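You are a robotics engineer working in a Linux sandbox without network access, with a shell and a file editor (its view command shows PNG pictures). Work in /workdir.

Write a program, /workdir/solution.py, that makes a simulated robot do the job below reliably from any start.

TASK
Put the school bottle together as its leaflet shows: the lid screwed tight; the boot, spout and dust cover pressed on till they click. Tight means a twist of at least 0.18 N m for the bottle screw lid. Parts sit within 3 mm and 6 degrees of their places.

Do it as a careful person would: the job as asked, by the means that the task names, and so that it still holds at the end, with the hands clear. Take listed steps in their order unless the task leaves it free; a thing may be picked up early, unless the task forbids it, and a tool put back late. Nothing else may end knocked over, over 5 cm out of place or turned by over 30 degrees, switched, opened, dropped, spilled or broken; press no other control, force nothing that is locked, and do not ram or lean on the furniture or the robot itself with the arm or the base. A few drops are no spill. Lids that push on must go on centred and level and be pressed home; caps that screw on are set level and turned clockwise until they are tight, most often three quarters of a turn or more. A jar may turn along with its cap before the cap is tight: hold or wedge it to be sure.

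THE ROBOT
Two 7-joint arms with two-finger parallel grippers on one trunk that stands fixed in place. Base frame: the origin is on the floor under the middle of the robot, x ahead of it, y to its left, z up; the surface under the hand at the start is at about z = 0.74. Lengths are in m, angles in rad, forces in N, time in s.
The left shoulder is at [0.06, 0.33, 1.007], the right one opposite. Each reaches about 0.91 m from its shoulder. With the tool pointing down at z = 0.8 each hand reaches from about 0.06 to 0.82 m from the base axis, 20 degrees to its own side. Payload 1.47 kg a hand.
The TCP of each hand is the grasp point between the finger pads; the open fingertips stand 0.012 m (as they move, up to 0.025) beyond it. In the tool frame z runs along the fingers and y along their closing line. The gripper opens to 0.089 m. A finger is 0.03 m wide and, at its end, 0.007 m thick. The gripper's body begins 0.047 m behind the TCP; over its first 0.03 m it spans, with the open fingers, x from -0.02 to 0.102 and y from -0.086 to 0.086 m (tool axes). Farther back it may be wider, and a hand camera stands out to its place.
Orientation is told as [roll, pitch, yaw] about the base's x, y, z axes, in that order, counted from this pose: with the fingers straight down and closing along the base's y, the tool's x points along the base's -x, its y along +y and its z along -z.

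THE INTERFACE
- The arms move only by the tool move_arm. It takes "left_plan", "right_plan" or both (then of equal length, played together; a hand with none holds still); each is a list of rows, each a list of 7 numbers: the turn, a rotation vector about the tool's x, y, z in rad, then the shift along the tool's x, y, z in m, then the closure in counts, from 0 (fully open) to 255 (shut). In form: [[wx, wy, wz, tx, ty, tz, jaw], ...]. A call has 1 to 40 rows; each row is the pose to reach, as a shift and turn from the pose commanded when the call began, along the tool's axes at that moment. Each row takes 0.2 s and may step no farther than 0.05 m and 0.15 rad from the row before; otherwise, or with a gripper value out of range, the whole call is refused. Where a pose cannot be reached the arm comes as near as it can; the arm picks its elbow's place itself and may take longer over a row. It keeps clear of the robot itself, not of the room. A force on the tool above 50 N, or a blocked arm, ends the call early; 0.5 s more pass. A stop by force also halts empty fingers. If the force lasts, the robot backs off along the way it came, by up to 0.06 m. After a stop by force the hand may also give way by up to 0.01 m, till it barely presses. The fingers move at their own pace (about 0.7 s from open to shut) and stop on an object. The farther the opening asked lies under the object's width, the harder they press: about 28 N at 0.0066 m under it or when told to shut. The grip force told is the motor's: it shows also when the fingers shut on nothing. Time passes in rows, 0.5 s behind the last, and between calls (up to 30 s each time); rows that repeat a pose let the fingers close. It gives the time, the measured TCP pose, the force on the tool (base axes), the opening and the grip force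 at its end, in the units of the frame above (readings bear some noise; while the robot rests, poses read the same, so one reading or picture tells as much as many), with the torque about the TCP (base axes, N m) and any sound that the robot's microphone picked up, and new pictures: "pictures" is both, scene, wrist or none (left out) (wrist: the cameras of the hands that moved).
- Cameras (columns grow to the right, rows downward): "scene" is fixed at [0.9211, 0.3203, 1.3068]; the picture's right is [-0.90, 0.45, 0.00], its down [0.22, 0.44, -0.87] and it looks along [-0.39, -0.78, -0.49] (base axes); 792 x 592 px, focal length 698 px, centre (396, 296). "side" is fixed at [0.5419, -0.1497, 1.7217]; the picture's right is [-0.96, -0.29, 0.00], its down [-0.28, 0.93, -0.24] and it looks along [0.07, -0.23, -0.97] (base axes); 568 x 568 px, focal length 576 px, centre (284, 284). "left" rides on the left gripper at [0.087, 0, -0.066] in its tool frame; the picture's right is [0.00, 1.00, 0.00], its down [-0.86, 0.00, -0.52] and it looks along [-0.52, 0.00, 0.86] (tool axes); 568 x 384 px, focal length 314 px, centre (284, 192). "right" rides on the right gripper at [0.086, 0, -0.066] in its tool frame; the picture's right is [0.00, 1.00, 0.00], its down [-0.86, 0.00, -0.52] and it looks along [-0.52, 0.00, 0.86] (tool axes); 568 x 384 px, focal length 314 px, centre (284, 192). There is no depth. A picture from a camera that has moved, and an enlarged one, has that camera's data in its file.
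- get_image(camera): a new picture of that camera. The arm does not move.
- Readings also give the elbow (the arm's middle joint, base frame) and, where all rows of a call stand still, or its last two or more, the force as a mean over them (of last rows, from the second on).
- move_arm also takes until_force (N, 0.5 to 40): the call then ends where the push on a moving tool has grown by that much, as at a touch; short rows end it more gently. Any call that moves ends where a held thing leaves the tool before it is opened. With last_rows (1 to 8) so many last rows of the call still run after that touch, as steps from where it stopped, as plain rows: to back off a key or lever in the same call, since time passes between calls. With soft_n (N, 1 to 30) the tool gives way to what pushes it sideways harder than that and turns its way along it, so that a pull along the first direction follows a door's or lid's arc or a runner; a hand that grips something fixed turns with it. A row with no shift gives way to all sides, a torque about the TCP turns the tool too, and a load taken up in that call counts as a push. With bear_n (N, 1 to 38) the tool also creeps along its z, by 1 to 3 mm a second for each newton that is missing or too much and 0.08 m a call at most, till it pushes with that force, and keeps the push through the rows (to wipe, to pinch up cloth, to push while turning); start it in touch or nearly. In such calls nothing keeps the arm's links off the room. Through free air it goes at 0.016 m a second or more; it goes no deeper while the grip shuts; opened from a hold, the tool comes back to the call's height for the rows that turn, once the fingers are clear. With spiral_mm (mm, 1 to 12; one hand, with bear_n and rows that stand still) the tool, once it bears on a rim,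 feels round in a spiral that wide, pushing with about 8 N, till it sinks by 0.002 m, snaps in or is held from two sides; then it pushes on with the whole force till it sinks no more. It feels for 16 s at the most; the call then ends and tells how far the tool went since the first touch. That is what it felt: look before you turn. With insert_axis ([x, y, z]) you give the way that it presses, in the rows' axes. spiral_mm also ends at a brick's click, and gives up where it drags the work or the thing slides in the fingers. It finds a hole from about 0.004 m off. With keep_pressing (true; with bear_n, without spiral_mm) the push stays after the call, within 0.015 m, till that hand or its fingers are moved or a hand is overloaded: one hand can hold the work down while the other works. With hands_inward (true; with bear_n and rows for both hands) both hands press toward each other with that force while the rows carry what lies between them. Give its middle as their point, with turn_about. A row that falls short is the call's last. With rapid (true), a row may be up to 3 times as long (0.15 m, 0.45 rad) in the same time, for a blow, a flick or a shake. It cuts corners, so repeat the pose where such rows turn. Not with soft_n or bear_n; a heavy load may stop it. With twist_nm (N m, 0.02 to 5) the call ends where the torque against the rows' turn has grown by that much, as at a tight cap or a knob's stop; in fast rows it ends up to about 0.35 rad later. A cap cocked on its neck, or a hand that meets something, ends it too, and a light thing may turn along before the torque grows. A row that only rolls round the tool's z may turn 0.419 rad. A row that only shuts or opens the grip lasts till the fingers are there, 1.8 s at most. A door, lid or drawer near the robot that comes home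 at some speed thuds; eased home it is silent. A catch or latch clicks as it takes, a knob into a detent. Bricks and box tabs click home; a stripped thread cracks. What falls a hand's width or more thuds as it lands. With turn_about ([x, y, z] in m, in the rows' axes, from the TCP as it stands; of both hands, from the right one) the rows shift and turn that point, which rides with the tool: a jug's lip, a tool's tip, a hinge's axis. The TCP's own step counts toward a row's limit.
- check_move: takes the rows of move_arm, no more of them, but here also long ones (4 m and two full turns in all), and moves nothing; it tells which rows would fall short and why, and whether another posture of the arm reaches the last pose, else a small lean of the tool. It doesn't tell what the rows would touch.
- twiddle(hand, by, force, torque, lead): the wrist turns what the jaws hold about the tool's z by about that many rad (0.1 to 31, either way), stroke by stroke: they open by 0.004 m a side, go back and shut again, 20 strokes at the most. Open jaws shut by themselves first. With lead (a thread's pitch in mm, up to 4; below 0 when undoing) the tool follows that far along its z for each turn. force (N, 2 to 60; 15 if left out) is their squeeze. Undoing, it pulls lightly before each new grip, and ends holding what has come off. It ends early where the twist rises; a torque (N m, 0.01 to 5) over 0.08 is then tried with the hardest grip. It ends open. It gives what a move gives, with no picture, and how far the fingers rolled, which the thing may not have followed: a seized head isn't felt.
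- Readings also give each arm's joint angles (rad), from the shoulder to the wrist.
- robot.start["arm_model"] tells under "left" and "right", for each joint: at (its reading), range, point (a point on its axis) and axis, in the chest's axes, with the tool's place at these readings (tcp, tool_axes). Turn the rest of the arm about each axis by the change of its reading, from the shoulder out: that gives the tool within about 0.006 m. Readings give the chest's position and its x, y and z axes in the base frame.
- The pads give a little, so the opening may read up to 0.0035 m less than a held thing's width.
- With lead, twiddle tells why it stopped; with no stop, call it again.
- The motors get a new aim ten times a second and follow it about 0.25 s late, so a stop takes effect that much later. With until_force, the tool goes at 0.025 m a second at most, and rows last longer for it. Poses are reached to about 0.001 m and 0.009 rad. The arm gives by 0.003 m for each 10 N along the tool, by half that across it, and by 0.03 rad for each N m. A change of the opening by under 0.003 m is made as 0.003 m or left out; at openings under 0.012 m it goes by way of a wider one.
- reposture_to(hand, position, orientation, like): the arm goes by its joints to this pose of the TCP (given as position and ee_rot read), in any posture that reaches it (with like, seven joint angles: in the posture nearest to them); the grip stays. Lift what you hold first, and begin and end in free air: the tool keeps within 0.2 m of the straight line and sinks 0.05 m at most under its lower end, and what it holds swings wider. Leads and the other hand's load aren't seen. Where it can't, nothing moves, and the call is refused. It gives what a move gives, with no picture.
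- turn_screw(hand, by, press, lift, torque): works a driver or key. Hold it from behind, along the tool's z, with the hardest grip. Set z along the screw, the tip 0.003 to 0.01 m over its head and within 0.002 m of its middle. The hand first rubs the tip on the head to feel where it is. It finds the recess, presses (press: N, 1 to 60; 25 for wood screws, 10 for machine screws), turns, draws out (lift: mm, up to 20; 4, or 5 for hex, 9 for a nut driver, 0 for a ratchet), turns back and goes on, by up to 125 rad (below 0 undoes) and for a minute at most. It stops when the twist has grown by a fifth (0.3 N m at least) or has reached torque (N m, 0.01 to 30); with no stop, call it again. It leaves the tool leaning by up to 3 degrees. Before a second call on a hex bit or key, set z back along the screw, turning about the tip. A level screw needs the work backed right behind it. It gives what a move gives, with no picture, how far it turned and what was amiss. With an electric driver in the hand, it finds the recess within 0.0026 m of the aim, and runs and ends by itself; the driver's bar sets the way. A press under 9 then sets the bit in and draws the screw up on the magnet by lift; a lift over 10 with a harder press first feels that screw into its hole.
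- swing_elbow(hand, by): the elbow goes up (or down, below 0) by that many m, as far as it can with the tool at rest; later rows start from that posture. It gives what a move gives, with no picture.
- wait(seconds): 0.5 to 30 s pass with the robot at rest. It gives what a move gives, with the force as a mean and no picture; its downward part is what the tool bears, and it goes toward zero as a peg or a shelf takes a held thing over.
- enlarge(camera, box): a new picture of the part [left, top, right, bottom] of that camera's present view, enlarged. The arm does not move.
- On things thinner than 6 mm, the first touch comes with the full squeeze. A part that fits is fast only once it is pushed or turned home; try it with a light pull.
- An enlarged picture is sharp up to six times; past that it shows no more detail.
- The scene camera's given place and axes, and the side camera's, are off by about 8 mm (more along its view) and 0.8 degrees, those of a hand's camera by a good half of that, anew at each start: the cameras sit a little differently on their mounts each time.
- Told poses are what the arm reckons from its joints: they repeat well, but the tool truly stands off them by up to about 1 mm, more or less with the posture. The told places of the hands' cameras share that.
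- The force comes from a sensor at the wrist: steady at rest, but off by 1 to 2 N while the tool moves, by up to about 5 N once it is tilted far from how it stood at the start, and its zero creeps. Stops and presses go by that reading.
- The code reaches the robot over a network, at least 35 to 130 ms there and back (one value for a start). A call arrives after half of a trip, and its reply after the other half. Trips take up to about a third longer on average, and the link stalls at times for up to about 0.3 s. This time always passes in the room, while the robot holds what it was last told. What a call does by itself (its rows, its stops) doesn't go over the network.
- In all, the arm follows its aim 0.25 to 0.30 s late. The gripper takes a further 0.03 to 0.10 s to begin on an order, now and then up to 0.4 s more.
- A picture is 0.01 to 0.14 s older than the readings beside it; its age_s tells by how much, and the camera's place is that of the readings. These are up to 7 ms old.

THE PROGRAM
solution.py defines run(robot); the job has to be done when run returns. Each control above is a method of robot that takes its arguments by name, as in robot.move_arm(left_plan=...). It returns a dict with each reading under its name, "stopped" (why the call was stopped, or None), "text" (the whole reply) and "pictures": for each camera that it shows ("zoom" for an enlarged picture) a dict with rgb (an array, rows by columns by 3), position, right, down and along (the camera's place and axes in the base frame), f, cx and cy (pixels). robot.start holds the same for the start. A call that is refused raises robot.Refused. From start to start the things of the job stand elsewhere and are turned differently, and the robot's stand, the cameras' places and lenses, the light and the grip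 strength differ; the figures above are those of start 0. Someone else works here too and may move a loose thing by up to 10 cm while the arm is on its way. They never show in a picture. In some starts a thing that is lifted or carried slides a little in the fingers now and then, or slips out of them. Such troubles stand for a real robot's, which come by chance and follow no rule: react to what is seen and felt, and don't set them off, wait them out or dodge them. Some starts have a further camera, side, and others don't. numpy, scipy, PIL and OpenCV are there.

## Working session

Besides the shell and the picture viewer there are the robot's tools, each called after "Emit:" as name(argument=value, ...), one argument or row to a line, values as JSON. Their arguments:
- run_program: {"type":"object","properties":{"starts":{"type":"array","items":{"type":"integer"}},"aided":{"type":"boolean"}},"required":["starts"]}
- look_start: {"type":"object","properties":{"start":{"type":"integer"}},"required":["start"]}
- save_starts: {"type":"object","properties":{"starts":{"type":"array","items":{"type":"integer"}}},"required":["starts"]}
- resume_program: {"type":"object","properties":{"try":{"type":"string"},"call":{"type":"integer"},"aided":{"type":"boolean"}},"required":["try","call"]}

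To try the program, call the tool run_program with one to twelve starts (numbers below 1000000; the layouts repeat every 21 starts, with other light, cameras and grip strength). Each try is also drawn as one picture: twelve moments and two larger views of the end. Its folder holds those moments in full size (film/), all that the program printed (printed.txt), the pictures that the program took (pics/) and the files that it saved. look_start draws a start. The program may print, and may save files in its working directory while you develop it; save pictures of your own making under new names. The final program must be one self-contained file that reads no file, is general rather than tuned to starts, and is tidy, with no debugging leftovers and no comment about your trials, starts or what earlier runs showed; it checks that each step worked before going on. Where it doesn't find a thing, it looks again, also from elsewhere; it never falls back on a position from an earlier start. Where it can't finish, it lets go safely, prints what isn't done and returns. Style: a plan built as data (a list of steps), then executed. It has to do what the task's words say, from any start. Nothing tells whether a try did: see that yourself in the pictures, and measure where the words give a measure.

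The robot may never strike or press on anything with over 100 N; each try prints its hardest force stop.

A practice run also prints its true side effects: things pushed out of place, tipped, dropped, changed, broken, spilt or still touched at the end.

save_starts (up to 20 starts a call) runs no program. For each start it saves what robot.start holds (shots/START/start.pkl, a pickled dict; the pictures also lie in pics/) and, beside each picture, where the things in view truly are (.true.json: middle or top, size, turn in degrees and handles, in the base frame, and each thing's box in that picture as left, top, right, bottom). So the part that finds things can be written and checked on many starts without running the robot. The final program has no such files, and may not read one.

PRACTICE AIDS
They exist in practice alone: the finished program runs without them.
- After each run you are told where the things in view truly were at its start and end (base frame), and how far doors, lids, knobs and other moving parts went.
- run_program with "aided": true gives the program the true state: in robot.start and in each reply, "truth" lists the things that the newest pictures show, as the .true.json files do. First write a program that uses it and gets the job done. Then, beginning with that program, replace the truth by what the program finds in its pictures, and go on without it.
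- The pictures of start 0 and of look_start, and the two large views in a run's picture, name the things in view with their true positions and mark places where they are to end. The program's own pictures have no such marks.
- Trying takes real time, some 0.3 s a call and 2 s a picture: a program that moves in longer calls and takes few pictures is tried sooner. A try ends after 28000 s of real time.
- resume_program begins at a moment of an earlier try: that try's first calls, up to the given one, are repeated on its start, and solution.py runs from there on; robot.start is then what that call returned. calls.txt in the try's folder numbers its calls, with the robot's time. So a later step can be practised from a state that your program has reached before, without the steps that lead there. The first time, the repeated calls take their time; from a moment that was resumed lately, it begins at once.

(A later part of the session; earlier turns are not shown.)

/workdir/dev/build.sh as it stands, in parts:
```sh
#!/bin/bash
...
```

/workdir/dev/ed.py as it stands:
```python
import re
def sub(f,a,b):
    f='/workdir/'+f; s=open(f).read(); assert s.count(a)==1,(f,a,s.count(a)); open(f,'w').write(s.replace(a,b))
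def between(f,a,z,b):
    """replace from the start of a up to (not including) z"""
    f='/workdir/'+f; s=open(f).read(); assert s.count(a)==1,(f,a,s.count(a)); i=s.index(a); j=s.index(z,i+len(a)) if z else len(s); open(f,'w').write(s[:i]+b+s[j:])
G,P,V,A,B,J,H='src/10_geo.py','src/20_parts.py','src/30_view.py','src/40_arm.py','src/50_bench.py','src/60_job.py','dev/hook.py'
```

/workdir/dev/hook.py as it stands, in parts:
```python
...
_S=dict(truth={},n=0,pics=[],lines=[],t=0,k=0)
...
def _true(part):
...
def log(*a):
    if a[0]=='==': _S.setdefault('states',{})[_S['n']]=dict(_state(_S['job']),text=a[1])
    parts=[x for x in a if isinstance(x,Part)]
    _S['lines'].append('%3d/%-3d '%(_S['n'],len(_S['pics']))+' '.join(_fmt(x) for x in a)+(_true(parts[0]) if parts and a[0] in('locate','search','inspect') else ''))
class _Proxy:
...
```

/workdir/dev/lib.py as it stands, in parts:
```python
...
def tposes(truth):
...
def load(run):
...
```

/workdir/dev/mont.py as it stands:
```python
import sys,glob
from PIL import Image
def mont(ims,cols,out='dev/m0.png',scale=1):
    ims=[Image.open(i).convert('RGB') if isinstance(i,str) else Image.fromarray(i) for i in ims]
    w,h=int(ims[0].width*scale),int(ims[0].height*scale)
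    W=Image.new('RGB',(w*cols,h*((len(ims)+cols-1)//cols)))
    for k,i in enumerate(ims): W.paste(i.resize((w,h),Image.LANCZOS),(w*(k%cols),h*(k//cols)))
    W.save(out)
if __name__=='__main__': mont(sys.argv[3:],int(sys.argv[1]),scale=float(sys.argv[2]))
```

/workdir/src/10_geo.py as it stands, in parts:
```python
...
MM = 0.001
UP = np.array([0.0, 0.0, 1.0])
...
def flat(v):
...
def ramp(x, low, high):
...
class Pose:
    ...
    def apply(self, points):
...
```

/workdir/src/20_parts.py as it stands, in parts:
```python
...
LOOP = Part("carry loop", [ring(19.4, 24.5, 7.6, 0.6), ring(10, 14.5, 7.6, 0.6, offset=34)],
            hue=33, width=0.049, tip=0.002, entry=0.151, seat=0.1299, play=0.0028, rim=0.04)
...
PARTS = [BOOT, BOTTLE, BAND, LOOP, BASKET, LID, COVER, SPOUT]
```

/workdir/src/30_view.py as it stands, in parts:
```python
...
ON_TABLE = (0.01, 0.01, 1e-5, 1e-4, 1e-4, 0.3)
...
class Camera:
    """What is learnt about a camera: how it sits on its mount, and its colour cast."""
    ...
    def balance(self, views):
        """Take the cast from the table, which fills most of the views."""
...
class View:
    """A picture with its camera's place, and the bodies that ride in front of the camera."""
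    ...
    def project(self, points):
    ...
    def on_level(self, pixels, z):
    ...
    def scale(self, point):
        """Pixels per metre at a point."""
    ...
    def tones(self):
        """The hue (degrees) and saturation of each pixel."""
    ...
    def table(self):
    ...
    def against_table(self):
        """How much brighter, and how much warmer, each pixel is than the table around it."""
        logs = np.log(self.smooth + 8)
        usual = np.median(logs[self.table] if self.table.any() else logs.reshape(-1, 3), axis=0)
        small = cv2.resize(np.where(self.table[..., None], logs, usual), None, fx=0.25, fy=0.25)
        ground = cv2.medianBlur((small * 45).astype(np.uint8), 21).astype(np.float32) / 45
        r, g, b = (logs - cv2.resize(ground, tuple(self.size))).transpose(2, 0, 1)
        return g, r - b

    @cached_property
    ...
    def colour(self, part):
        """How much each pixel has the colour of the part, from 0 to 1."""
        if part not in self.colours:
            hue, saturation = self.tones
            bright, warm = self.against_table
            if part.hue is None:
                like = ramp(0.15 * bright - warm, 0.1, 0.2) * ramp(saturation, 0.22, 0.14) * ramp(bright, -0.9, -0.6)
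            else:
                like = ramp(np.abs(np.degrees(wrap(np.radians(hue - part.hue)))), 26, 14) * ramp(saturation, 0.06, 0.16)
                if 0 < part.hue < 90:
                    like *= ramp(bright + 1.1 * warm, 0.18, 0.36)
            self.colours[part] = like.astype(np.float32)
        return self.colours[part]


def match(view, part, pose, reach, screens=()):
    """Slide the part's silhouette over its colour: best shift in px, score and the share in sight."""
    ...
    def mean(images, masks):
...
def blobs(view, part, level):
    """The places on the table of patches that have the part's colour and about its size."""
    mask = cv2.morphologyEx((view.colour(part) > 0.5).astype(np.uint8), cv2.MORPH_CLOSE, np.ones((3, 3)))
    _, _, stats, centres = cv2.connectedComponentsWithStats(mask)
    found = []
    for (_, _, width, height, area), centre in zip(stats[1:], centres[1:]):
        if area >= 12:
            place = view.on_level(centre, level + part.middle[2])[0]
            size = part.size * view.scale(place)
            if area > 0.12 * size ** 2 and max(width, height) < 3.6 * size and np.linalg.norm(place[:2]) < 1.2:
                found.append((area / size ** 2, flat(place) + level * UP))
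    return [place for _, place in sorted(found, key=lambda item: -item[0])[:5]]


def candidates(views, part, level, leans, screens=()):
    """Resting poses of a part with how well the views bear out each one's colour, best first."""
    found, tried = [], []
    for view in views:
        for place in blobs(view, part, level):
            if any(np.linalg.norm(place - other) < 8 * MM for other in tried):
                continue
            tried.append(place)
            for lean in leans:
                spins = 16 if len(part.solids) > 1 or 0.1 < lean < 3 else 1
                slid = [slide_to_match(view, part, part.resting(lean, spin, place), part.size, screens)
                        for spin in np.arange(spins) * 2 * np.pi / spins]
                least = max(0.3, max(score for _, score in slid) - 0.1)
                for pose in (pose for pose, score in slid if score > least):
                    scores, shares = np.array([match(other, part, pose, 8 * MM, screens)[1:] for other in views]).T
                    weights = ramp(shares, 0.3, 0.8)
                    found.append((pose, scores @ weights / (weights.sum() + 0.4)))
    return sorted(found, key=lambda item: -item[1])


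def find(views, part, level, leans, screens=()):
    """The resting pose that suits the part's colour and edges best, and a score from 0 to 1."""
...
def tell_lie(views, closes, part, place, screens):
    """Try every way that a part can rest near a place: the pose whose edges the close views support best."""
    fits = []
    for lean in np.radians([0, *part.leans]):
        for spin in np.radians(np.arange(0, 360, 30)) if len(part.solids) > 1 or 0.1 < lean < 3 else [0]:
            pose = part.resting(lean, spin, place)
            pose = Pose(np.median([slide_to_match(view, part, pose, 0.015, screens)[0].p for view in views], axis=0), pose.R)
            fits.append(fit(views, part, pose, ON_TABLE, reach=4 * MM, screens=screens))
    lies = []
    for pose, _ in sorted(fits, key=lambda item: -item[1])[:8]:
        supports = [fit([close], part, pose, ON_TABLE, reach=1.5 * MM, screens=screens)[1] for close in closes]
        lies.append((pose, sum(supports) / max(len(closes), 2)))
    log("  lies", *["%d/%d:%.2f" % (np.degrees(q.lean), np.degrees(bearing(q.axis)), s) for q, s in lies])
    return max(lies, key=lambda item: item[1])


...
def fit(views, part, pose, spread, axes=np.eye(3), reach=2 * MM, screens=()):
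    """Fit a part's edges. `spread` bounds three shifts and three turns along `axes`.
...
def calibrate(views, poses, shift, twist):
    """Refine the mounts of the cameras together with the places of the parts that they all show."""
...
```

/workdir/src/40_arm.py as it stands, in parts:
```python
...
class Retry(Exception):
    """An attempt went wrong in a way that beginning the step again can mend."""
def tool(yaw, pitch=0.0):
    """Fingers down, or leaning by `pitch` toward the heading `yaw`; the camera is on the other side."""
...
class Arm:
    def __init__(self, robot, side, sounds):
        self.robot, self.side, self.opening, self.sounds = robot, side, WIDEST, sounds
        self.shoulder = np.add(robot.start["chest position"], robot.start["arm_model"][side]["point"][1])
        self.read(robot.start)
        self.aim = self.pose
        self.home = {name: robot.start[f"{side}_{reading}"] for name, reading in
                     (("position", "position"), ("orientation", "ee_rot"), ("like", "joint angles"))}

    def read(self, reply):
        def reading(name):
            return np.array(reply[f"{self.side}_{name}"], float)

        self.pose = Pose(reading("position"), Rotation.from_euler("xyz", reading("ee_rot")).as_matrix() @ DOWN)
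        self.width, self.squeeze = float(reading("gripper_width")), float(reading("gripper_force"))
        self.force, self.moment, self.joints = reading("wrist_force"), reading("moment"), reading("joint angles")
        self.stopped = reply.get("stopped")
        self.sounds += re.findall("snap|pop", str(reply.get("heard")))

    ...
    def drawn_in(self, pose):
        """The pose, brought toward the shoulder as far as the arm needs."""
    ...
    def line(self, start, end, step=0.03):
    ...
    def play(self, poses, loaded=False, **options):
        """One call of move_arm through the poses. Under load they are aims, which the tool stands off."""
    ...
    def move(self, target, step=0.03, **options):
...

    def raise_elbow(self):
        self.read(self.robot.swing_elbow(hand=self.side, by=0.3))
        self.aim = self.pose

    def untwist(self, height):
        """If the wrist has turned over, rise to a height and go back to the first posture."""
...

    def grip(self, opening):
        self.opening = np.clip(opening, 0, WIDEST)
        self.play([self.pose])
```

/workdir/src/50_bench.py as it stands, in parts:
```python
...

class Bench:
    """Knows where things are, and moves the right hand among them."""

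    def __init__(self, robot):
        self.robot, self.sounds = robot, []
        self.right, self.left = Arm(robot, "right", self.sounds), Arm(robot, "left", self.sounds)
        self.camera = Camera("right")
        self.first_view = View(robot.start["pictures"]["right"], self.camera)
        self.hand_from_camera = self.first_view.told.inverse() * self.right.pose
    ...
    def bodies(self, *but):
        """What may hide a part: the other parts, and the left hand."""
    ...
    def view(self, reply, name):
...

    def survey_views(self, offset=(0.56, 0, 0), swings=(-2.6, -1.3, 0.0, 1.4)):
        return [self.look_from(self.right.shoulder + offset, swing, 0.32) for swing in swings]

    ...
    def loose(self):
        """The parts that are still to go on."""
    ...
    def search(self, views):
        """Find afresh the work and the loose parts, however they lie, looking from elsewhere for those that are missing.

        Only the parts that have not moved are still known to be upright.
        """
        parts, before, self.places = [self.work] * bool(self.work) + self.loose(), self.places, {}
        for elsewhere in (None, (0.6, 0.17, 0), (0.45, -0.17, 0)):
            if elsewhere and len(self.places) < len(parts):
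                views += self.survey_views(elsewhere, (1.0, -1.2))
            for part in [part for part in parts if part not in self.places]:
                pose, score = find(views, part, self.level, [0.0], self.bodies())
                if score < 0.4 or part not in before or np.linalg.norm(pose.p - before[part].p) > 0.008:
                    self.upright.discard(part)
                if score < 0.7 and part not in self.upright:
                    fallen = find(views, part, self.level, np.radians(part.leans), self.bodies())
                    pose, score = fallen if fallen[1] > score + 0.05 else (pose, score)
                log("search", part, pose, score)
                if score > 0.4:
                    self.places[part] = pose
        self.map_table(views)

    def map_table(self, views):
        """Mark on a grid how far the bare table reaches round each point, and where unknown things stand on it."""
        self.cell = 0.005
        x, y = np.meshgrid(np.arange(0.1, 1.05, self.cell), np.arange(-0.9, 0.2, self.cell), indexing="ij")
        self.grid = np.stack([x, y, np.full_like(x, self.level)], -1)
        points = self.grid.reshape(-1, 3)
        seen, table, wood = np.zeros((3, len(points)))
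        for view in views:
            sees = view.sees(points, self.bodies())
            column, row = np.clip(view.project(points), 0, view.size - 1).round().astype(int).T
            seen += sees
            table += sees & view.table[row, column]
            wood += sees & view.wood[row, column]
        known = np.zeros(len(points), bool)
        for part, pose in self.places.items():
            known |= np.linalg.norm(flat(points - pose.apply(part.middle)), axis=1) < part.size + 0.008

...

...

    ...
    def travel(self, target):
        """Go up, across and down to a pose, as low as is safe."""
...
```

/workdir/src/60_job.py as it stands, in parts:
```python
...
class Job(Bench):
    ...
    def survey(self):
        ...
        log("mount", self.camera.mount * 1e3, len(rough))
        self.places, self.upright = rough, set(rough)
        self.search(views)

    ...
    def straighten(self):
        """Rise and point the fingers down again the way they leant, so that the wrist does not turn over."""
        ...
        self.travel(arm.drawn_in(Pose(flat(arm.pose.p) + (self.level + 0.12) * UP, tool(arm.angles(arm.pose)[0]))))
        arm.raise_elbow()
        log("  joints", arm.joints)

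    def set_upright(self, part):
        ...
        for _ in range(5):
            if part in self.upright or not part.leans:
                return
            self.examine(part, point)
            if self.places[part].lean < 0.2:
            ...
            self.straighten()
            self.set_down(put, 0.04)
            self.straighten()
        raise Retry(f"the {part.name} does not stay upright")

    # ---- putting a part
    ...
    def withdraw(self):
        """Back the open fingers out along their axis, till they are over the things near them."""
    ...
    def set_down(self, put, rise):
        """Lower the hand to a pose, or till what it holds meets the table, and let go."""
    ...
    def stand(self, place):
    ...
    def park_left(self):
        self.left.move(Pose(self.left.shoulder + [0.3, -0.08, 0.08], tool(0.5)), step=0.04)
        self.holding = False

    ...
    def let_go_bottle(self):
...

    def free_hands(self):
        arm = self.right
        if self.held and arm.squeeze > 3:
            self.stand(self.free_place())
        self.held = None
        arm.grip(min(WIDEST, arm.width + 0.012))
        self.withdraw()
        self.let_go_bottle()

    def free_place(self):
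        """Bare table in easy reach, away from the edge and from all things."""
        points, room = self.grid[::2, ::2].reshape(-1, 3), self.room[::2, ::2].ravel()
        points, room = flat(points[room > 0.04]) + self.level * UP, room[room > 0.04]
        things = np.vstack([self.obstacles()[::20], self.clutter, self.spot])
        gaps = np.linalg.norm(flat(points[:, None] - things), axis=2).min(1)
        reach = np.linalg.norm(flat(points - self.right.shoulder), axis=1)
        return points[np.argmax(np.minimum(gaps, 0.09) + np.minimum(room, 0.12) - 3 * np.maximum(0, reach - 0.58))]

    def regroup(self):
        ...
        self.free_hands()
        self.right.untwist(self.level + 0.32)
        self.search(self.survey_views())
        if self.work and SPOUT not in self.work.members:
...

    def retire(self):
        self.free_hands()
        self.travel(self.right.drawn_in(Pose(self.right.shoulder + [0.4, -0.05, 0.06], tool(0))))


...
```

```bash
cd /workdir; sed -n '/drop boot/,$p' runs/031_start7/log.txt | cut -c1-240 | grep -vE "search .*[0-9]\] 0... T.* tilt 0$| locate .* tilt 0$|grasp|joints"
```

```text
 35/8   == drop boot
 47/12  closed boot 0.0475 11.70 [-1.2 0.1 3.9] [-0.89 1.09 1.06 1.53 -1.02 1.15 0.14]
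 57/12     ! right hand out of reach, approached as far as the arm can: row 1 [-0.88 0.38 0.46 1.92 -0.21 0.89 -1.27]
 88/22    lies 0/-38:0.97 179/138:0.91 90/-142:0.29 89/-29:0.23 90/113:0.23 89/-62:0.21 89/15:0.20 90/87:0.19
 88/22  search boot [570.3 -529.2 739.7] -38.13 0.97 T[570 -529 740] tilt 0
 88/22  == stand the boot on the clear spot
 88/22  spot [0.64 -0.18 0.74] 0.13
102/26  closed boot 0.0480 11.60 [0.10 0.10 2.90] [-0.74 0.58 0.39 1.91 -0.33 0.71 1.82]
107/26  stand [0.65 0.12 0.09] 0.0475 [-0.20 0.78 0.55 1.65 -0.51 0.87 1.92]
109/26  == check the camera against the boot
124/32  mount [1.1 3.8 -12.5 -10.9 3.1 0.1] [0.89 0.95 0.97]
124/32  == drop spout
135/36  closed spout 0.0235 27.40 [-0.10 -0.30 0.20] [-0.96 0.90 1.19 2.08 -1.08 0.98 -1.50]
140/36     ! right hand out of reach, approached as far as the arm can: row 6 (row 6: joint 6 at its end (1 is at the shoulder); short by 0.004 m and 0.07 rad) [-0.04 1.50 -0.04 0.48 2.15 -1.66 -1.07]
140/36  RETRY the right arm fell short
143/36  stand [0.11 -0.68 0.00] 0.0235 [-0.66 1.13 0.48 0.95 2.67 -1.15 -1.43]
148/36     ! right hand out of reach, approached as far as the arm can: row 5 (row 5: joint 6 at its end (1 is at the shoulder); short by 0.007 m and 0.0 rad) [-0.58 1.12 0.59 0.46 2.62 -1.63 -1.52]
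149/36     ! right hand out of reach, approached as far as the arm can: row 1 (row 1: joint 6 at its end (1 is at the shoulder); short by 0.013 m and 0.0 rad) [-0.58 1.10 0.61 0.46 2.60 -1.65 -1.52]
150/36     ! right hand out of reach, approached as far as the arm can: row 1 (row 1: joint 6 at its end (1 is at the shoulder); short by 0.019 m and 0.0 rad) [-0.59 1.08 0.61 0.47 2.61 -1.65 -1.51]
151/36  untwisted [-1.16 -0.39 0.53 2.01 0.20 1.47 2.46]
179/44  == drop fruit basket
192/48  closed fruit basket 0.0365 28.50 [-0.50 0.40 -0.20] [-0.62 1.19 0.98 0.94 -0.90 1.37 -0.28]
202/48     ! right hand out of reach, approached as far as the arm can: row 1 [-1.54 0.49 0.34 1.73 -0.19 0.95 1.74]
217/52  search fruit basket [379.2 -600.3 754.0] lean 86.0 0.13 T[162 -1022 730] tilt 86
224/54  search fruit basket [340.3 -542.7 754.0] lean 86.0 0.42 T[162 -1022 730] tilt 86
244/60    lies 86/85:0.17 86/30:0.14 86/-115:0.14 86/-148:0.13 85/69:0.14 85/-90:0.15 86/170:0.12 86/-66:0.08
244/60  search fruit basket [326.1 -612.6 754.0] lean 86.0 85.46 0.17 T[162 -1022 730] tilt 86
244/60  RETRY the fruit basket is not where it was
260/64  search fruit basket None 0.0000 T[162 -1022 730] tilt 86
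267/66  search fruit basket [336.2 -548.3 754.0] lean 86.0 0.39 T[162 -1022 730] tilt 86
274/68  search fruit basket [338.2 -543.5 754.0] lean 86.0 0.40 T[162 -1022 730] tilt 86
289/74    lies 86/-113:0.13 86/-149:0.13 85/92:0.16 86/69:0.12 86/34:0.14 86/-89:0.13 179/-22:0.13 85/1:0.10
289/74  search fruit basket [330.2 -611.5 754.0] lean 86.0 92.29 0.16 T[162 -1022 730] tilt 86
289/74  RETRY the fruit basket is not where it was
305/78  search fruit basket [378.4 -601.1 754.0] lean 86.0 0.13 T[162 -1022 730] tilt 86
312/80  search fruit basket [341.2 -542.0 754.0] lean 86.0 0.39 T[162 -1022 730] tilt 86
319/82  search fruit basket [347.1 -552.0 754.0] lean 86.0 0.40 T[162 -1022 730] tilt 86
319/82  == drop bottle
330/86  closed bottle 0.0375 27.50 [0.00 0.00 0.20] [-2.53 -1.33 1.77 0.88 1.22 1.15 0.09]
339/86     ! right hand out of reach, approached as far as the arm can: row 1 [-2.63 -0.17 2.57 2.19 0.12 0.81 1.62]
354/90  search fruit basket [378.8 -600.7 754.0] lean 86.0 0.12 T[162 -1022 730] tilt 86
361/92  search fruit basket [340.7 -541.9 754.0] lean 86.0 0.40 T[162 -1022 730] tilt 86
369/94  search fruit basket [339.4 -542.9 754.0] lean 86.0 0.40 T[162 -1022 730] tilt 86
384/100   lies 0/-37:0.77 90/-55:0.13 90/120:0.09 89/-117:0.09 90/178:0.08 90/-85:0.08 89/67:0.10 89/-35:0.04
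384/100 search bottle [525.3 -380.2 739.7] -37.19 0.77 T[525 -379 740] tilt 0
384/100 == drop grip band
404/106   lies 0/60:0.96 90/111:0.22 90/-25:0.23 89/-127:0.19 89/-165:0.16 90/-4:0.18 89/-146:0.21 89/61:0.17
404/106 search grip band [682.9 -560.9 739.7] 60.94 0.96 T[683 -560 740] tilt 0
418/110 closed grip band 0.0587 28.20 [-0.40 0.10 -0.30] [-2.85 -1.36 1.85 1.20 1.27 1.40 2.11]
423/110 RETRY the hand met something on its way
424/110 RETRY the right arm fell short
426/110 RETRY the hand met something on its way
cpu 569
```

View /workdir/runs/031_start7/film.png

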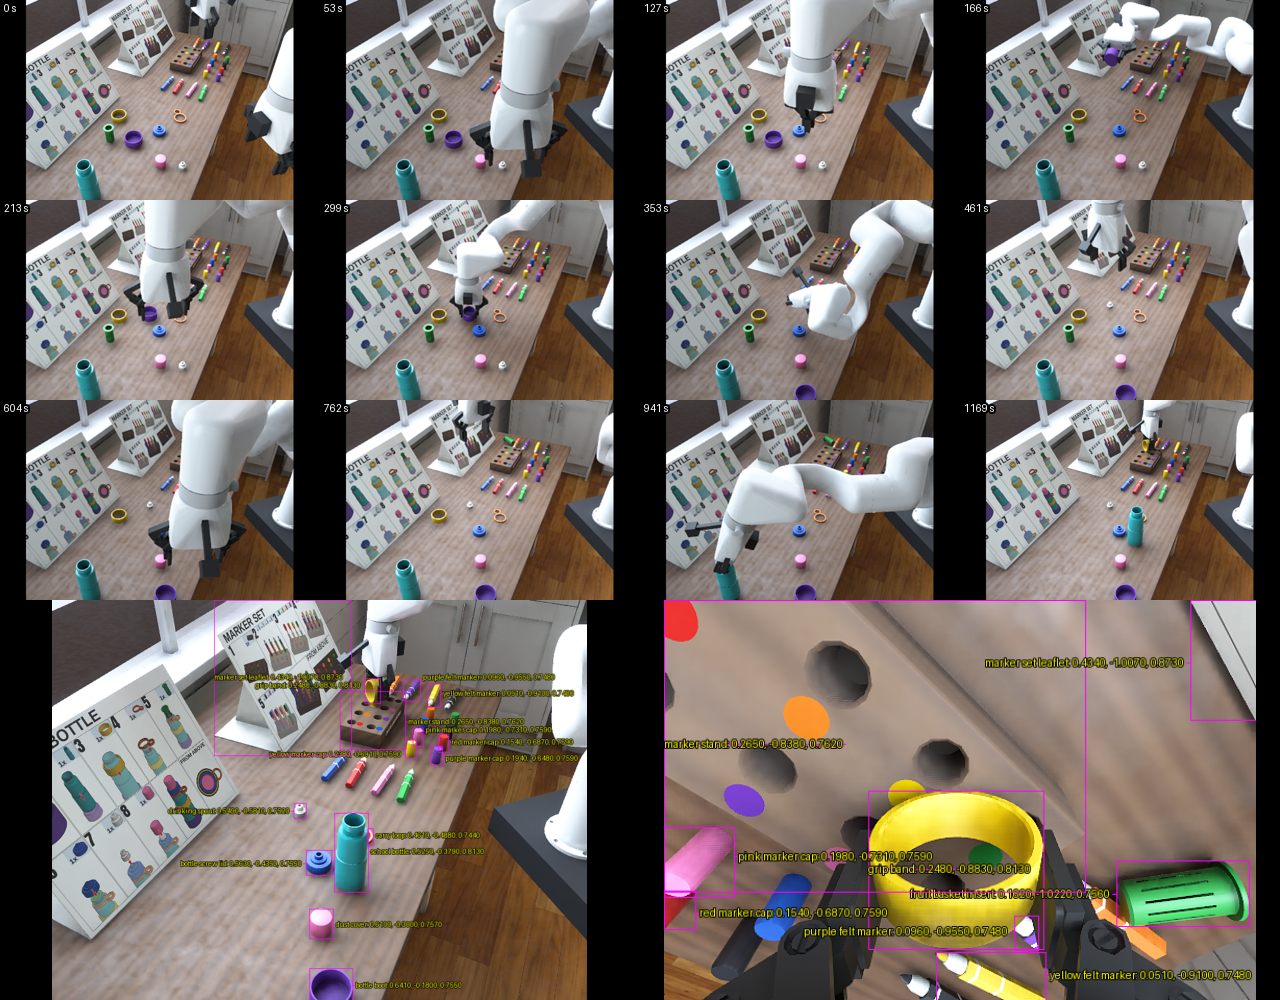

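```bash
cd /workdir; sed -n '1,/drop boot/p' runs/031_start7/log.txt | cut -c1-200; grep joints runs/031_start7/log.txt
```

```text
  0/0   == find the parts and a clear spot
 15/4   mount [0.7 3.8 -12.2 -10.9 3.1 0.1] 5
 15/4   search boot [664.9 -421.8 740.0] 0.73 T[665 -422 740] tilt 0
 15/4   search bottle [840.5 -266.3 740.0] 0.78 T[841 -266 740] tilt 0
 15/4   search grip band [683.2 -560.8 740.0] 0.69 T[683 -560 740] tilt 0
 15/4   search carry loop [56.3 -488.5 740.0] 0.18 T[462 -476 740] tilt 0
 15/4   search fruit basket [740.6 -461.5 740.0] 0.71 T[740 -461 740] tilt 0
 15/4   search lid [563.5 -435.7 740.0] 0.70 T[563 -435 740] tilt 0
 15/4   search dust cover [609.9 -300.7 740.0] 0.68 T[610 -300 740] tilt 0
 15/4   search spout [547.0 -265.6 740.0] 0.69 T[548 -264 740] tilt 0
 23/6   search carry loop [56.3 -488.5 740.0] 0.18 T[462 -476 740] tilt 0
 30/8   search carry loop [461.9 -476.8 740.0] 0.48 T[462 -476 740] tilt 0
 30/8   == feel the height of the table
 30/8   spot [0.64 -0.18 0.74] 0.13
 34/8   table -0.0003
 35/8   == drop boot
 57/12    joints [-0.88 0.38 0.46 1.92 -0.21 0.89 -1.27]
202/48    joints [-1.54 0.49 0.34 1.73 -0.19 0.95 1.74]
339/86    joints [-2.63 -0.17 2.57 2.19 0.12 0.81 1.62]
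```

```bash
cd /workdir; cat > dev/t1.py <<'E'
from lib import *
V=load('031_start7')
ims=[]; P=V[9].places[LOOP]
for v in V[1:9]: v.camera=V[9].camera
print(V[9].camera.cast)
def crop(im,c): 
    c=np.clip(c.astype(int),40,[527,343]); return cv2.resize(im[c[1]-40:c[1]+40,c[0]-40:c[0]+40],None,fx=3,fy=3,interpolation=cv2.INTER_NEAREST)
g=lambda a:np.repeat((np.clip(a,0,1)*255).astype(np.uint8)[...,None],3,2)
ks=(1,2,3,4,7,8)
for f in (lambda v:v.rgb,lambda v:g(v.colour(LOOP)),lambda v:g(v.against_table[0]+1.1*v.against_table[1]),lambda v:g(v.tones[0]/60)):
    ims+=[crop(f(V[k]),V[k].project(P.p)) for k in ks]
mont(ims,6)
for k in ks: print(k,match(V[k],LOOP,P,.008)[1:],fit([V[k]],LOOP,P,ON_TABLE)[1],[b.round(3) for b in blobs(V[k],LOOP,.74)])
E
python dev/t1.py
```

```text
(-0.049124584-0.024051607j)
1 (np.float32(0.058831383), np.float32(0.28)) 1.0 [array([ 0.43, -0.06,  0.74]), array([0.67, 0.15, 0.74]), array([ 0.71, -0.57,  0.74]), array([ 0.67, -0.55,  0.74]), array([ 0.82, -0.65,  0.74])]
2 (np.float32(0.524465), np.float32(1.0)) 0.6636637 [array([ 0.44, -0.16,  0.74]), array([ 0.28, -0.37,  0.74]), array([ 0.57, -0.11,  0.74]), array([ 0.69, -0.01,  0.74]), array([0.25, 0.05, 0.74])]
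3 (np.float32(0.38826734), np.float32(1.0)) 0.66532993 [array([ 0.07, -0.5 ,  0.74]), array([ 0.63, -0.  ,  0.74]), array([0.29, 0.14, 0.74]), array([0.29, 0.06, 0.74]), array([ 0.68, -0.58,  0.74])]
4 (np.float32(0.0062124515), np.float32(1.0)) 0.5681818 [array([ 0.21, -0.49,  0.74]), array([ 0.31, -0.16,  0.74]), array([ 0.68, -0.55,  0.74]), array([ 0.69, -0.59,  0.74]), array([ 0.08, -0.49,  0.74])]
7 (np.float32(0.5527582), np.float32(1.0)) 0.6971831 [array([ 0.48, -0.16,  0.74]), array([-0.01, -0.56,  0.74]), array([ 0.05, -0.65,  0.74]), array([ 0.46, -0.48,  0.74]), array([ 0.09, -0.84,  0.74])]
8 (np.float32(0.71501136), np.float32(1.0)) 0.73333335 [array([ 0.36, -0.28,  0.74]), array([ 0.18, -0.51,  0.74]), array([ 1.08, -0.06,  0.74]), array([ 0.47, -0.22,  0.74]), array([ 0.46, -0.49,  0.74])]
```

View /workdir/dev/m0.png

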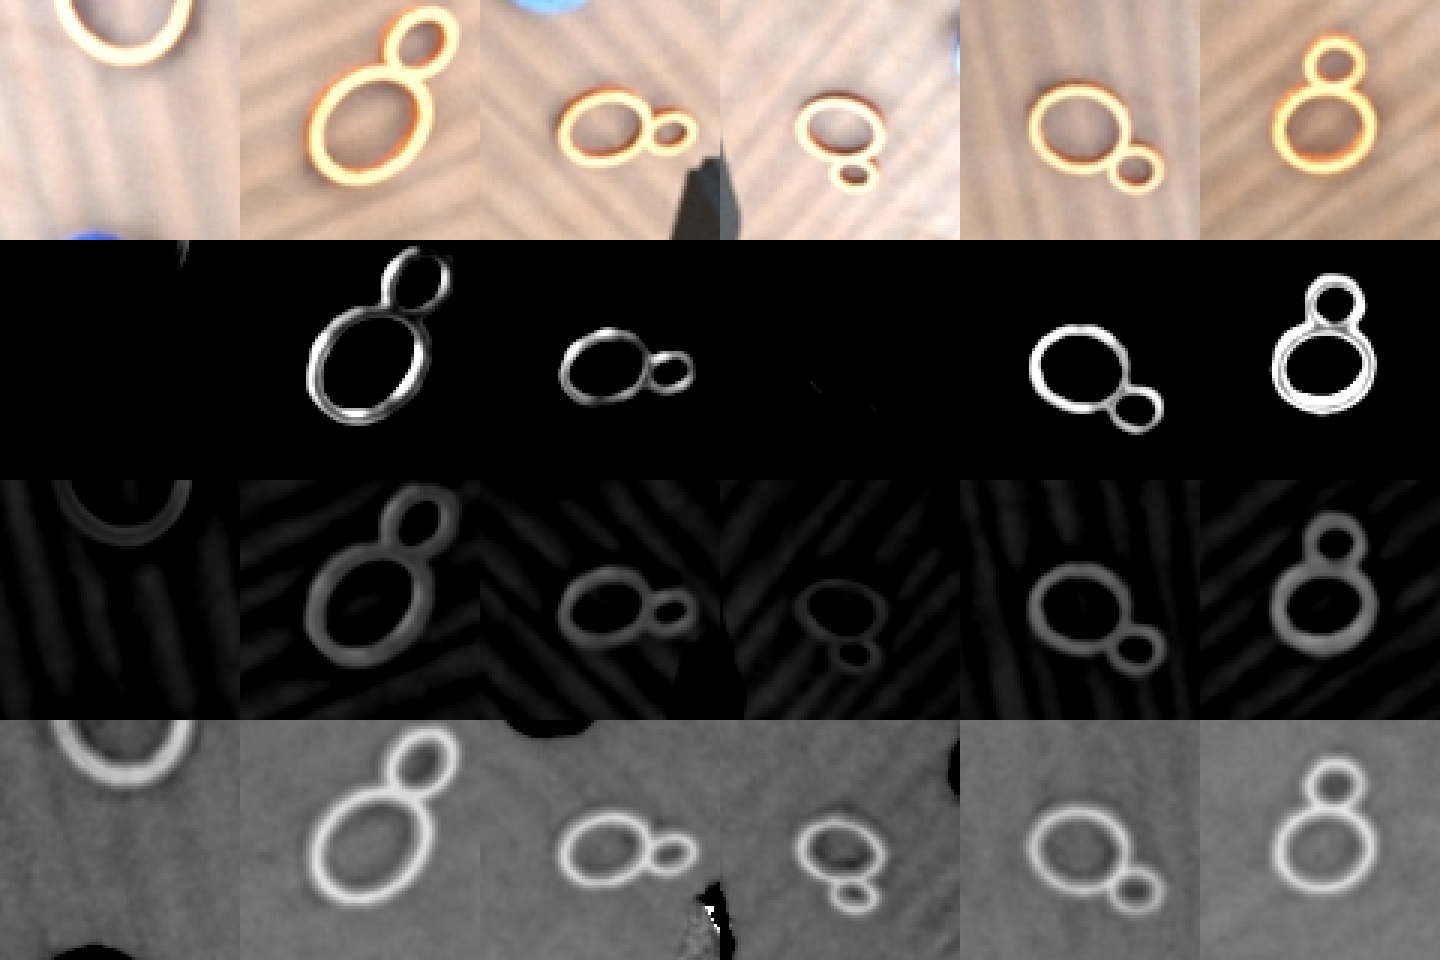

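```bash
cd /workdir; cat > dev/t1.py <<'E'
from lib import *
rows=[]
for d in glob.glob('shots/*/start.pkl'):
    s=pickle.load(open(d,'rb')); n=int(d.split('/')[1])
    v=View(s['pictures']['right'],Camera('r')); v.camera.balance([v])
    t=v.table; 
    rows.append((np.median(v.smooth[t].max(1)) if t.any() else 0,n,t.mean(),np.percentile(v.smooth[t].max(1),95),np.median(v.tones[1][t]),(v.rgb.max(2)>252).mean(),np.percentile(v.smooth.min(2),1),v.rgb))
rows.sort(key=lambda r:-r[0])
print(' '.join('%d:%.0f/%.0f/b%.0f'%(r[1],r[0],r[3],r[6]) for r in rows))
sel=rows[:6]+rows[-2:]+[r for r in rows if r[1]==0]
print([r[1] for r in sel])
mont([r[-1] for r in sel],3,scale=.8)
E
python dev/t1.py; ls runs | tr '\n' ' '
```

```text
0:255/255/b67 40:223/254/b25 9:212/244/b22 21:203/238/b27 18:203/239/b23 30:202/239/b31 51:200/240/b25 52:198/250/b32 7:194/229/b28 5:192/227/b29 19:191/227/b29 34:185/222/b27 43:184/212/b25 13:183/218/b28 26:183/217/b27 4:181/214/b21 33:181/208/b24 25:181/209/b23 37:179/226/b22 31:177/212/b21 56:177/219/b27 12:176/202/b22 11:176/208/b27 35:175/206/b21 45:175/205/b19 42:174/203/b24 61:174/204/b26 15:174/205/b24 24:174/201/b22 58:173/204/b23 36:173/201/b21 16:171/206/b23 14:170/221/b24 2:170/208/b16 22:169/214/b24 10:169/205/b22 46:169/197/b23 54:168/191/b25 55:166/196/b25 53:163/192/b25 49:163/191/b19 29:162/185/b14 60:162/186/b21 23:159/186/b24 1:159/183/b22 47:158/187/b29 39:157/210/b25 6:157/186/b24 44:155/185/b22 48:155/178/b20 38:155/207/b25 3:154/177/b21 17:153/184/b23 8:152/177/b18 28:152/178/b22 32:149/179/b24 59:147/190/b19 50:146/182/b18 27:144/170/b18 57:140/178/b22
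[0, 40, 9, 21, 18, 30, 27, 57, 0]
002_start4 003_start4 004_start4 007_start4 008_start4 009_start4 010_start4 011_start4 012_start0 012_start1 012_start2 012_start3 012_start5 012_start6 013_start0 014_start4 015_start4 016_start4 017_start4 018_start4 019_start4 020_start4 021_start4 022_start4 023_start4 024_start4 025_start1 025_start2 025_start3 026_start3 027_start1 028_start2 028_start3 028_start5 028_start6 029_start3 030_start3 031_start7 
```

View /workdir/dev/m0.png

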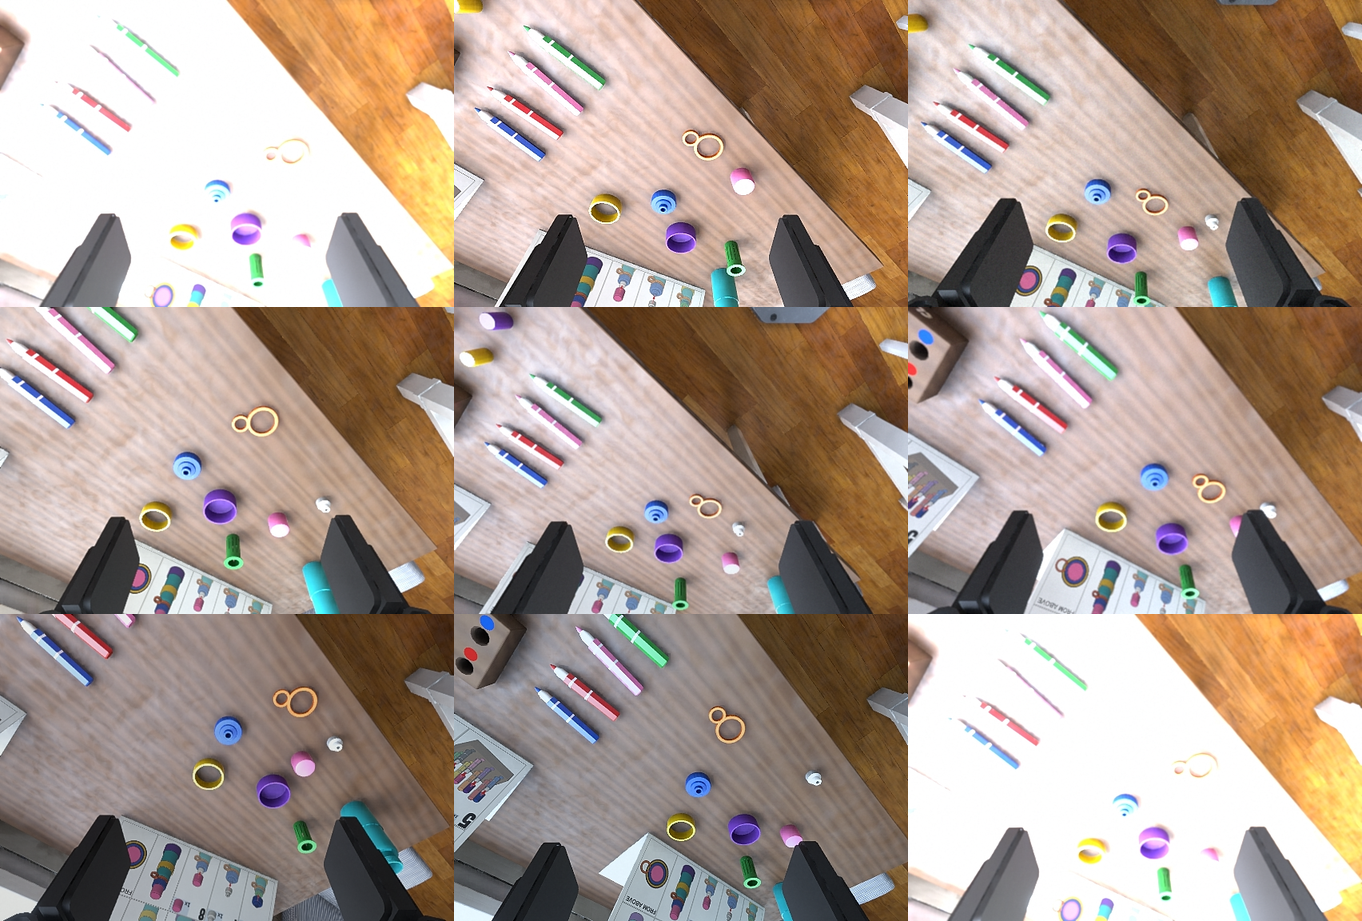

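```bash
cd /workdir/dev; cat > e1.py <<'E'
from ed import *
sub(V,'"""How much brighter, and how much warmer, each pixel is than the table around it."""','"""How much brighter, warmer and yellower each pixel is than the table around it."""')
sub(V,'        return g, r - b\n','        return g, r - b, g - b\n')
sub(V,'bright, warm = self.against_table','bright, warm, yellow = self.against_table')
sub(V,'''                    like *= ramp(bright + 1.1 * warm, 0.18, 0.36)
''','''                    clipped = ramp(self.smooth[..., 0], 240, 250) * ramp(np.abs(hue - 52), 22, 14)
                    like = np.maximum(like * ramp(bright + 1.1 * warm, 0.18, 0.36),
                                      clipped * ramp(yellow, 0.03, 0.07) * ramp(bright, 0.03, 0.1))
''')
between(V,'    for (_, _, width, height, area), centre','def candidates','''    for (left, top, width, height, area), centre in zip(stats[1:], centres[1:]):
        if area >= 12:
            place = view.on_level(centre, level + part.middle[2])[0]
            size = part.size * view.scale(place)
            if area > 0.12 * size ** 2 and max(width, height) < 3.6 * size and np.linalg.norm(place[:2]) < 1.2:
                around = view.table[max(0, top - 10):top + height + 10, max(0, left - 10):left + width + 10].mean()
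                found.append((around * min(area / size ** 2, 0.5), flat(place) + level * UP))
    return [place for _, place in sorted(found, key=lambda item: -item[0])[:5]]


''')
sub(V,'    return max(lies, key=lambda item: item[1])','    return max(lies, key=lambda item: item[1] + 0.05 * (item[0].lean < 0.2))')
between(A,'    def raise_elbow(self):','    def grip','''    def untwist(self):
        """If the arm has wound itself up, rise to the height of its rest and go there in its first posture."""
        if np.abs(self.joints[[2, 4]]).max() > 1.5 or self.joints[5] < 0:
            for _ in range(2):
                self.play(self.line(self.pose, self.pose + max(0, self.rest.p[2] - self.pose.p[2]) * UP))
            self.read(self.robot.reposture_to(hand=self.side, position=self.rest.p.tolist(), orientation=[0, 0, 0],
                                              like=list(self.robot.start[self.side + "_joint angles"])))
            log("untwisted", self.joints)
            self.aim = self.pose

''')
between(A,'        self.home = {','\n    def read','''        self.rest = Pose(self.shoulder + [0.33, -0.05, 0.08], tool(0))
''')
sub(J,'''        arm.raise_elbow()
        log("  joints", arm.joints)
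''','''        log("  joints", arm.joints)
''')
sub(J,'''            self.set_down(put, 0.04)
            self.straighten()
''','''            self.set_down(put, 0.04)
            self.straighten()
            self.right.untwist()
''')
sub(J,'''        self.right.untwist(self.level + 0.32)
''','')
between(J,'    def free_hands(self):','    def free_place','''    def free_hands(self):
        """Set down what the right hand holds, or open it where it is, and take the left hand away."""
        arm, part = self.right, self.held
        if not part or arm.squeeze < 3:
            self.held = None
            arm.grip(arm.width + 0.012)
            self.withdraw()
        elif part in self.upright:
            arm.untwist()
            self.stand(self.free_place())
        else:
            self.set_down(arm.pose + (self.level - (arm.pose * self.in_hand).apply(part.cloud)[:, 2].min()) * UP, 0.02)
        arm.untwist()
        self.let_go_bottle()

''')
sub(J,'''        points, room = flat(points[room > 0.04]) + self.level * UP, room[room > 0.04]
''','''        usable = (room > 0.04) & (np.linalg.norm(flat(points - self.right.shoulder - AHEAD), axis=1) < 0.26)
        if not usable.any():
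            raise Retry("there is no free place on the table")
        points, room = flat(points[usable]) + self.level * UP, room[usable]
''')
sub(J,'self.travel(self.right.drawn_in(Pose(self.right.shoulder + [0.4, -0.05, 0.06], tool(0))))','self.travel(self.right.rest)')
sub(J,'self.left.move(Pose(self.left.shoulder + [0.3, -0.08, 0.08], tool(0.5)), step=0.04)','self.left.move(Pose(self.left.shoulder + [0.3, -0.08, 0.08], tool(0.5)), step=0.04)')
sub(J,'        self.places, self.upright = rough, set(rough)\n','        self.places, self.upright = {}, set(PARTS)\n')
sub(B,'offset=(0.56, 0, 0), swings','offset=AHEAD, swings')
sub(B,'''class Bench:''','''AHEAD = (0.56, 0, 0)    # from the right shoulder to the middle of the table area that is surveyed


class Bench:''')
between(B,'        parts, before, self.places = [self.work]','    def map_table','''        before, self.places = self.places, {}
        missing = [self.work] * bool(self.work) + self.loose()
        for elsewhere in (None, (0.6, 0.17, 0), (0.45, -0.17, 0)):
            if elsewhere and missing:
                views += self.survey_views(elsewhere, (1.0, -1.2))
            for part in list(missing):
                self.places.pop(part, None)
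                pose, score = find(views, part, self.level, [0.0], self.bodies())
                if score < 0.4 or before and (part not in before or np.linalg.norm(pose.p - before[part].p) > 0.008):
                    self.upright.discard(part)
                if score < 0.7 and part not in self.upright:
                    fallen = find(views, part, self.level, np.radians(part.leans), self.bodies())
                    pose, score = fallen if fallen[1] > score + 0.05 else (pose, score)
                log("search", part, pose, score)
                if score > 0.4:
                    self.places[part] = pose
                if score > 0.5:
                    missing.remove(part)
        self.map_table(views)

''')
sub(J,'''            if part in self.upright or not part.leans:
                return
''','''            if part in self.upright or not part.leans:
                return self.upright.add(part)
''')
E
python e1.py; cd ..; cat > dev/t1.py <<'E'
from lib import *
import lib; lib.log=lambda *a:0
for run in sys.argv[1:]:
    V=load(run); C=V[5].camera if len(V)>5 else V[4].camera
    T=tposes([t for v in V[1:5] for t in v.e['read'].get('truth',[])])
    vs=V[1:5]; C=Camera('r')
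    for v in vs: v.camera=C
    t=time.time(); C.balance(vs)
    rough={p:f[0][0] for p in PARTS if (f:=candidates(vs,p,.74,[0.])) and f[0][1]>.55}
    calibrate(vs,rough,5*MM,.008); out=[]; pl={}
    for p in PARTS:
        q,s=find(vs,p,.74,[0.],[(a.solids,b) for a,b in pl.items()])
        if s>.4: pl[p]=q
        out.append('%s %.2f/%s'%(p.name[-5:],s,'%.0f'%(np.linalg.norm(q.p-T[p].p)*1e3) if q and p in T else '-'))
    print(run,len(rough),*out,'%.0fs'%(time.time()-t))
E
python dev/t1.py 031_start7 028_start5 028_start6 028_start2 025_start1 030_start3 023_start4
```

```text
031_start7 5 boot 0.73/0 ottle 0.78/1  band 0.70/1  loop 0.53/1 asket 0.71/1 lid 0.70/1 cover 0.68/1 spout 0.69/2 19s
028_start5 7 boot 0.76/2 ottle 0.83/2  band 0.79/1  loop 0.61/0 asket 0.78/2 lid 0.66/1 cover 0.73/0 spout 0.68/2 22s
028_start6 6 boot 0.75/0 ottle 0.84/0  band 0.83/1  loop 0.61/1 asket 0.83/0 lid 0.83/0 cover 0.79/1 spout 0.73/0 20s
028_start2 8 boot 0.75/2 ottle 0.82/2  band 0.80/2  loop 0.68/3 asket 0.81/1 lid 0.78/2 cover 0.79/2 spout 0.75/2 18s
025_start1 7 boot 0.71/1 ottle 0.79/1  band 0.77/3  loop 0.61/2 asket 0.80/1 lid 0.76/3 cover 0.77/2 spout 0.70/1 19s
030_start3 8 boot 0.79/1 ottle 0.81/1  band 0.84/1  loop 0.65/1 asket 0.84/1 lid 0.85/1 cover 0.82/1 spout 0.77/1 18s
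023_start4 7 boot 0.78/0 ottle 0.85/1  band 0.81/1  loop 0.52/1 asket 0.81/1 lid 0.79/0 cover 0.79/1 spout 0.77/1 20s
```

```bash
cd /workdir/dev; cat > e1.py <<'E'
from ed import *
sub(B,'if score < 0.7 and part not in self.upright:','if score < 0.7 and part not in self.upright and part is not self.work:')
sub(H,"+(_true(parts[0]) if parts and a[0] in('locate','search','inspect') else '')","+(_true(parts[0]) if parts and a[0] in('locate','search','inspect','load','perched') else '')")
sub(H,"_S['lines'].append('%3d/%-3d '%(_S['n'],len(_S['pics']))+","a=a+((_S['job'].right.joints,) if a[0]=='==' else ())\n    _S['lines'].append('%3d/%-3d '%(_S['n'],len(_S['pics']))+")
E
python e1.py; cd ..; dev/build.sh
```

```text
 1641 83000 solution.py
```

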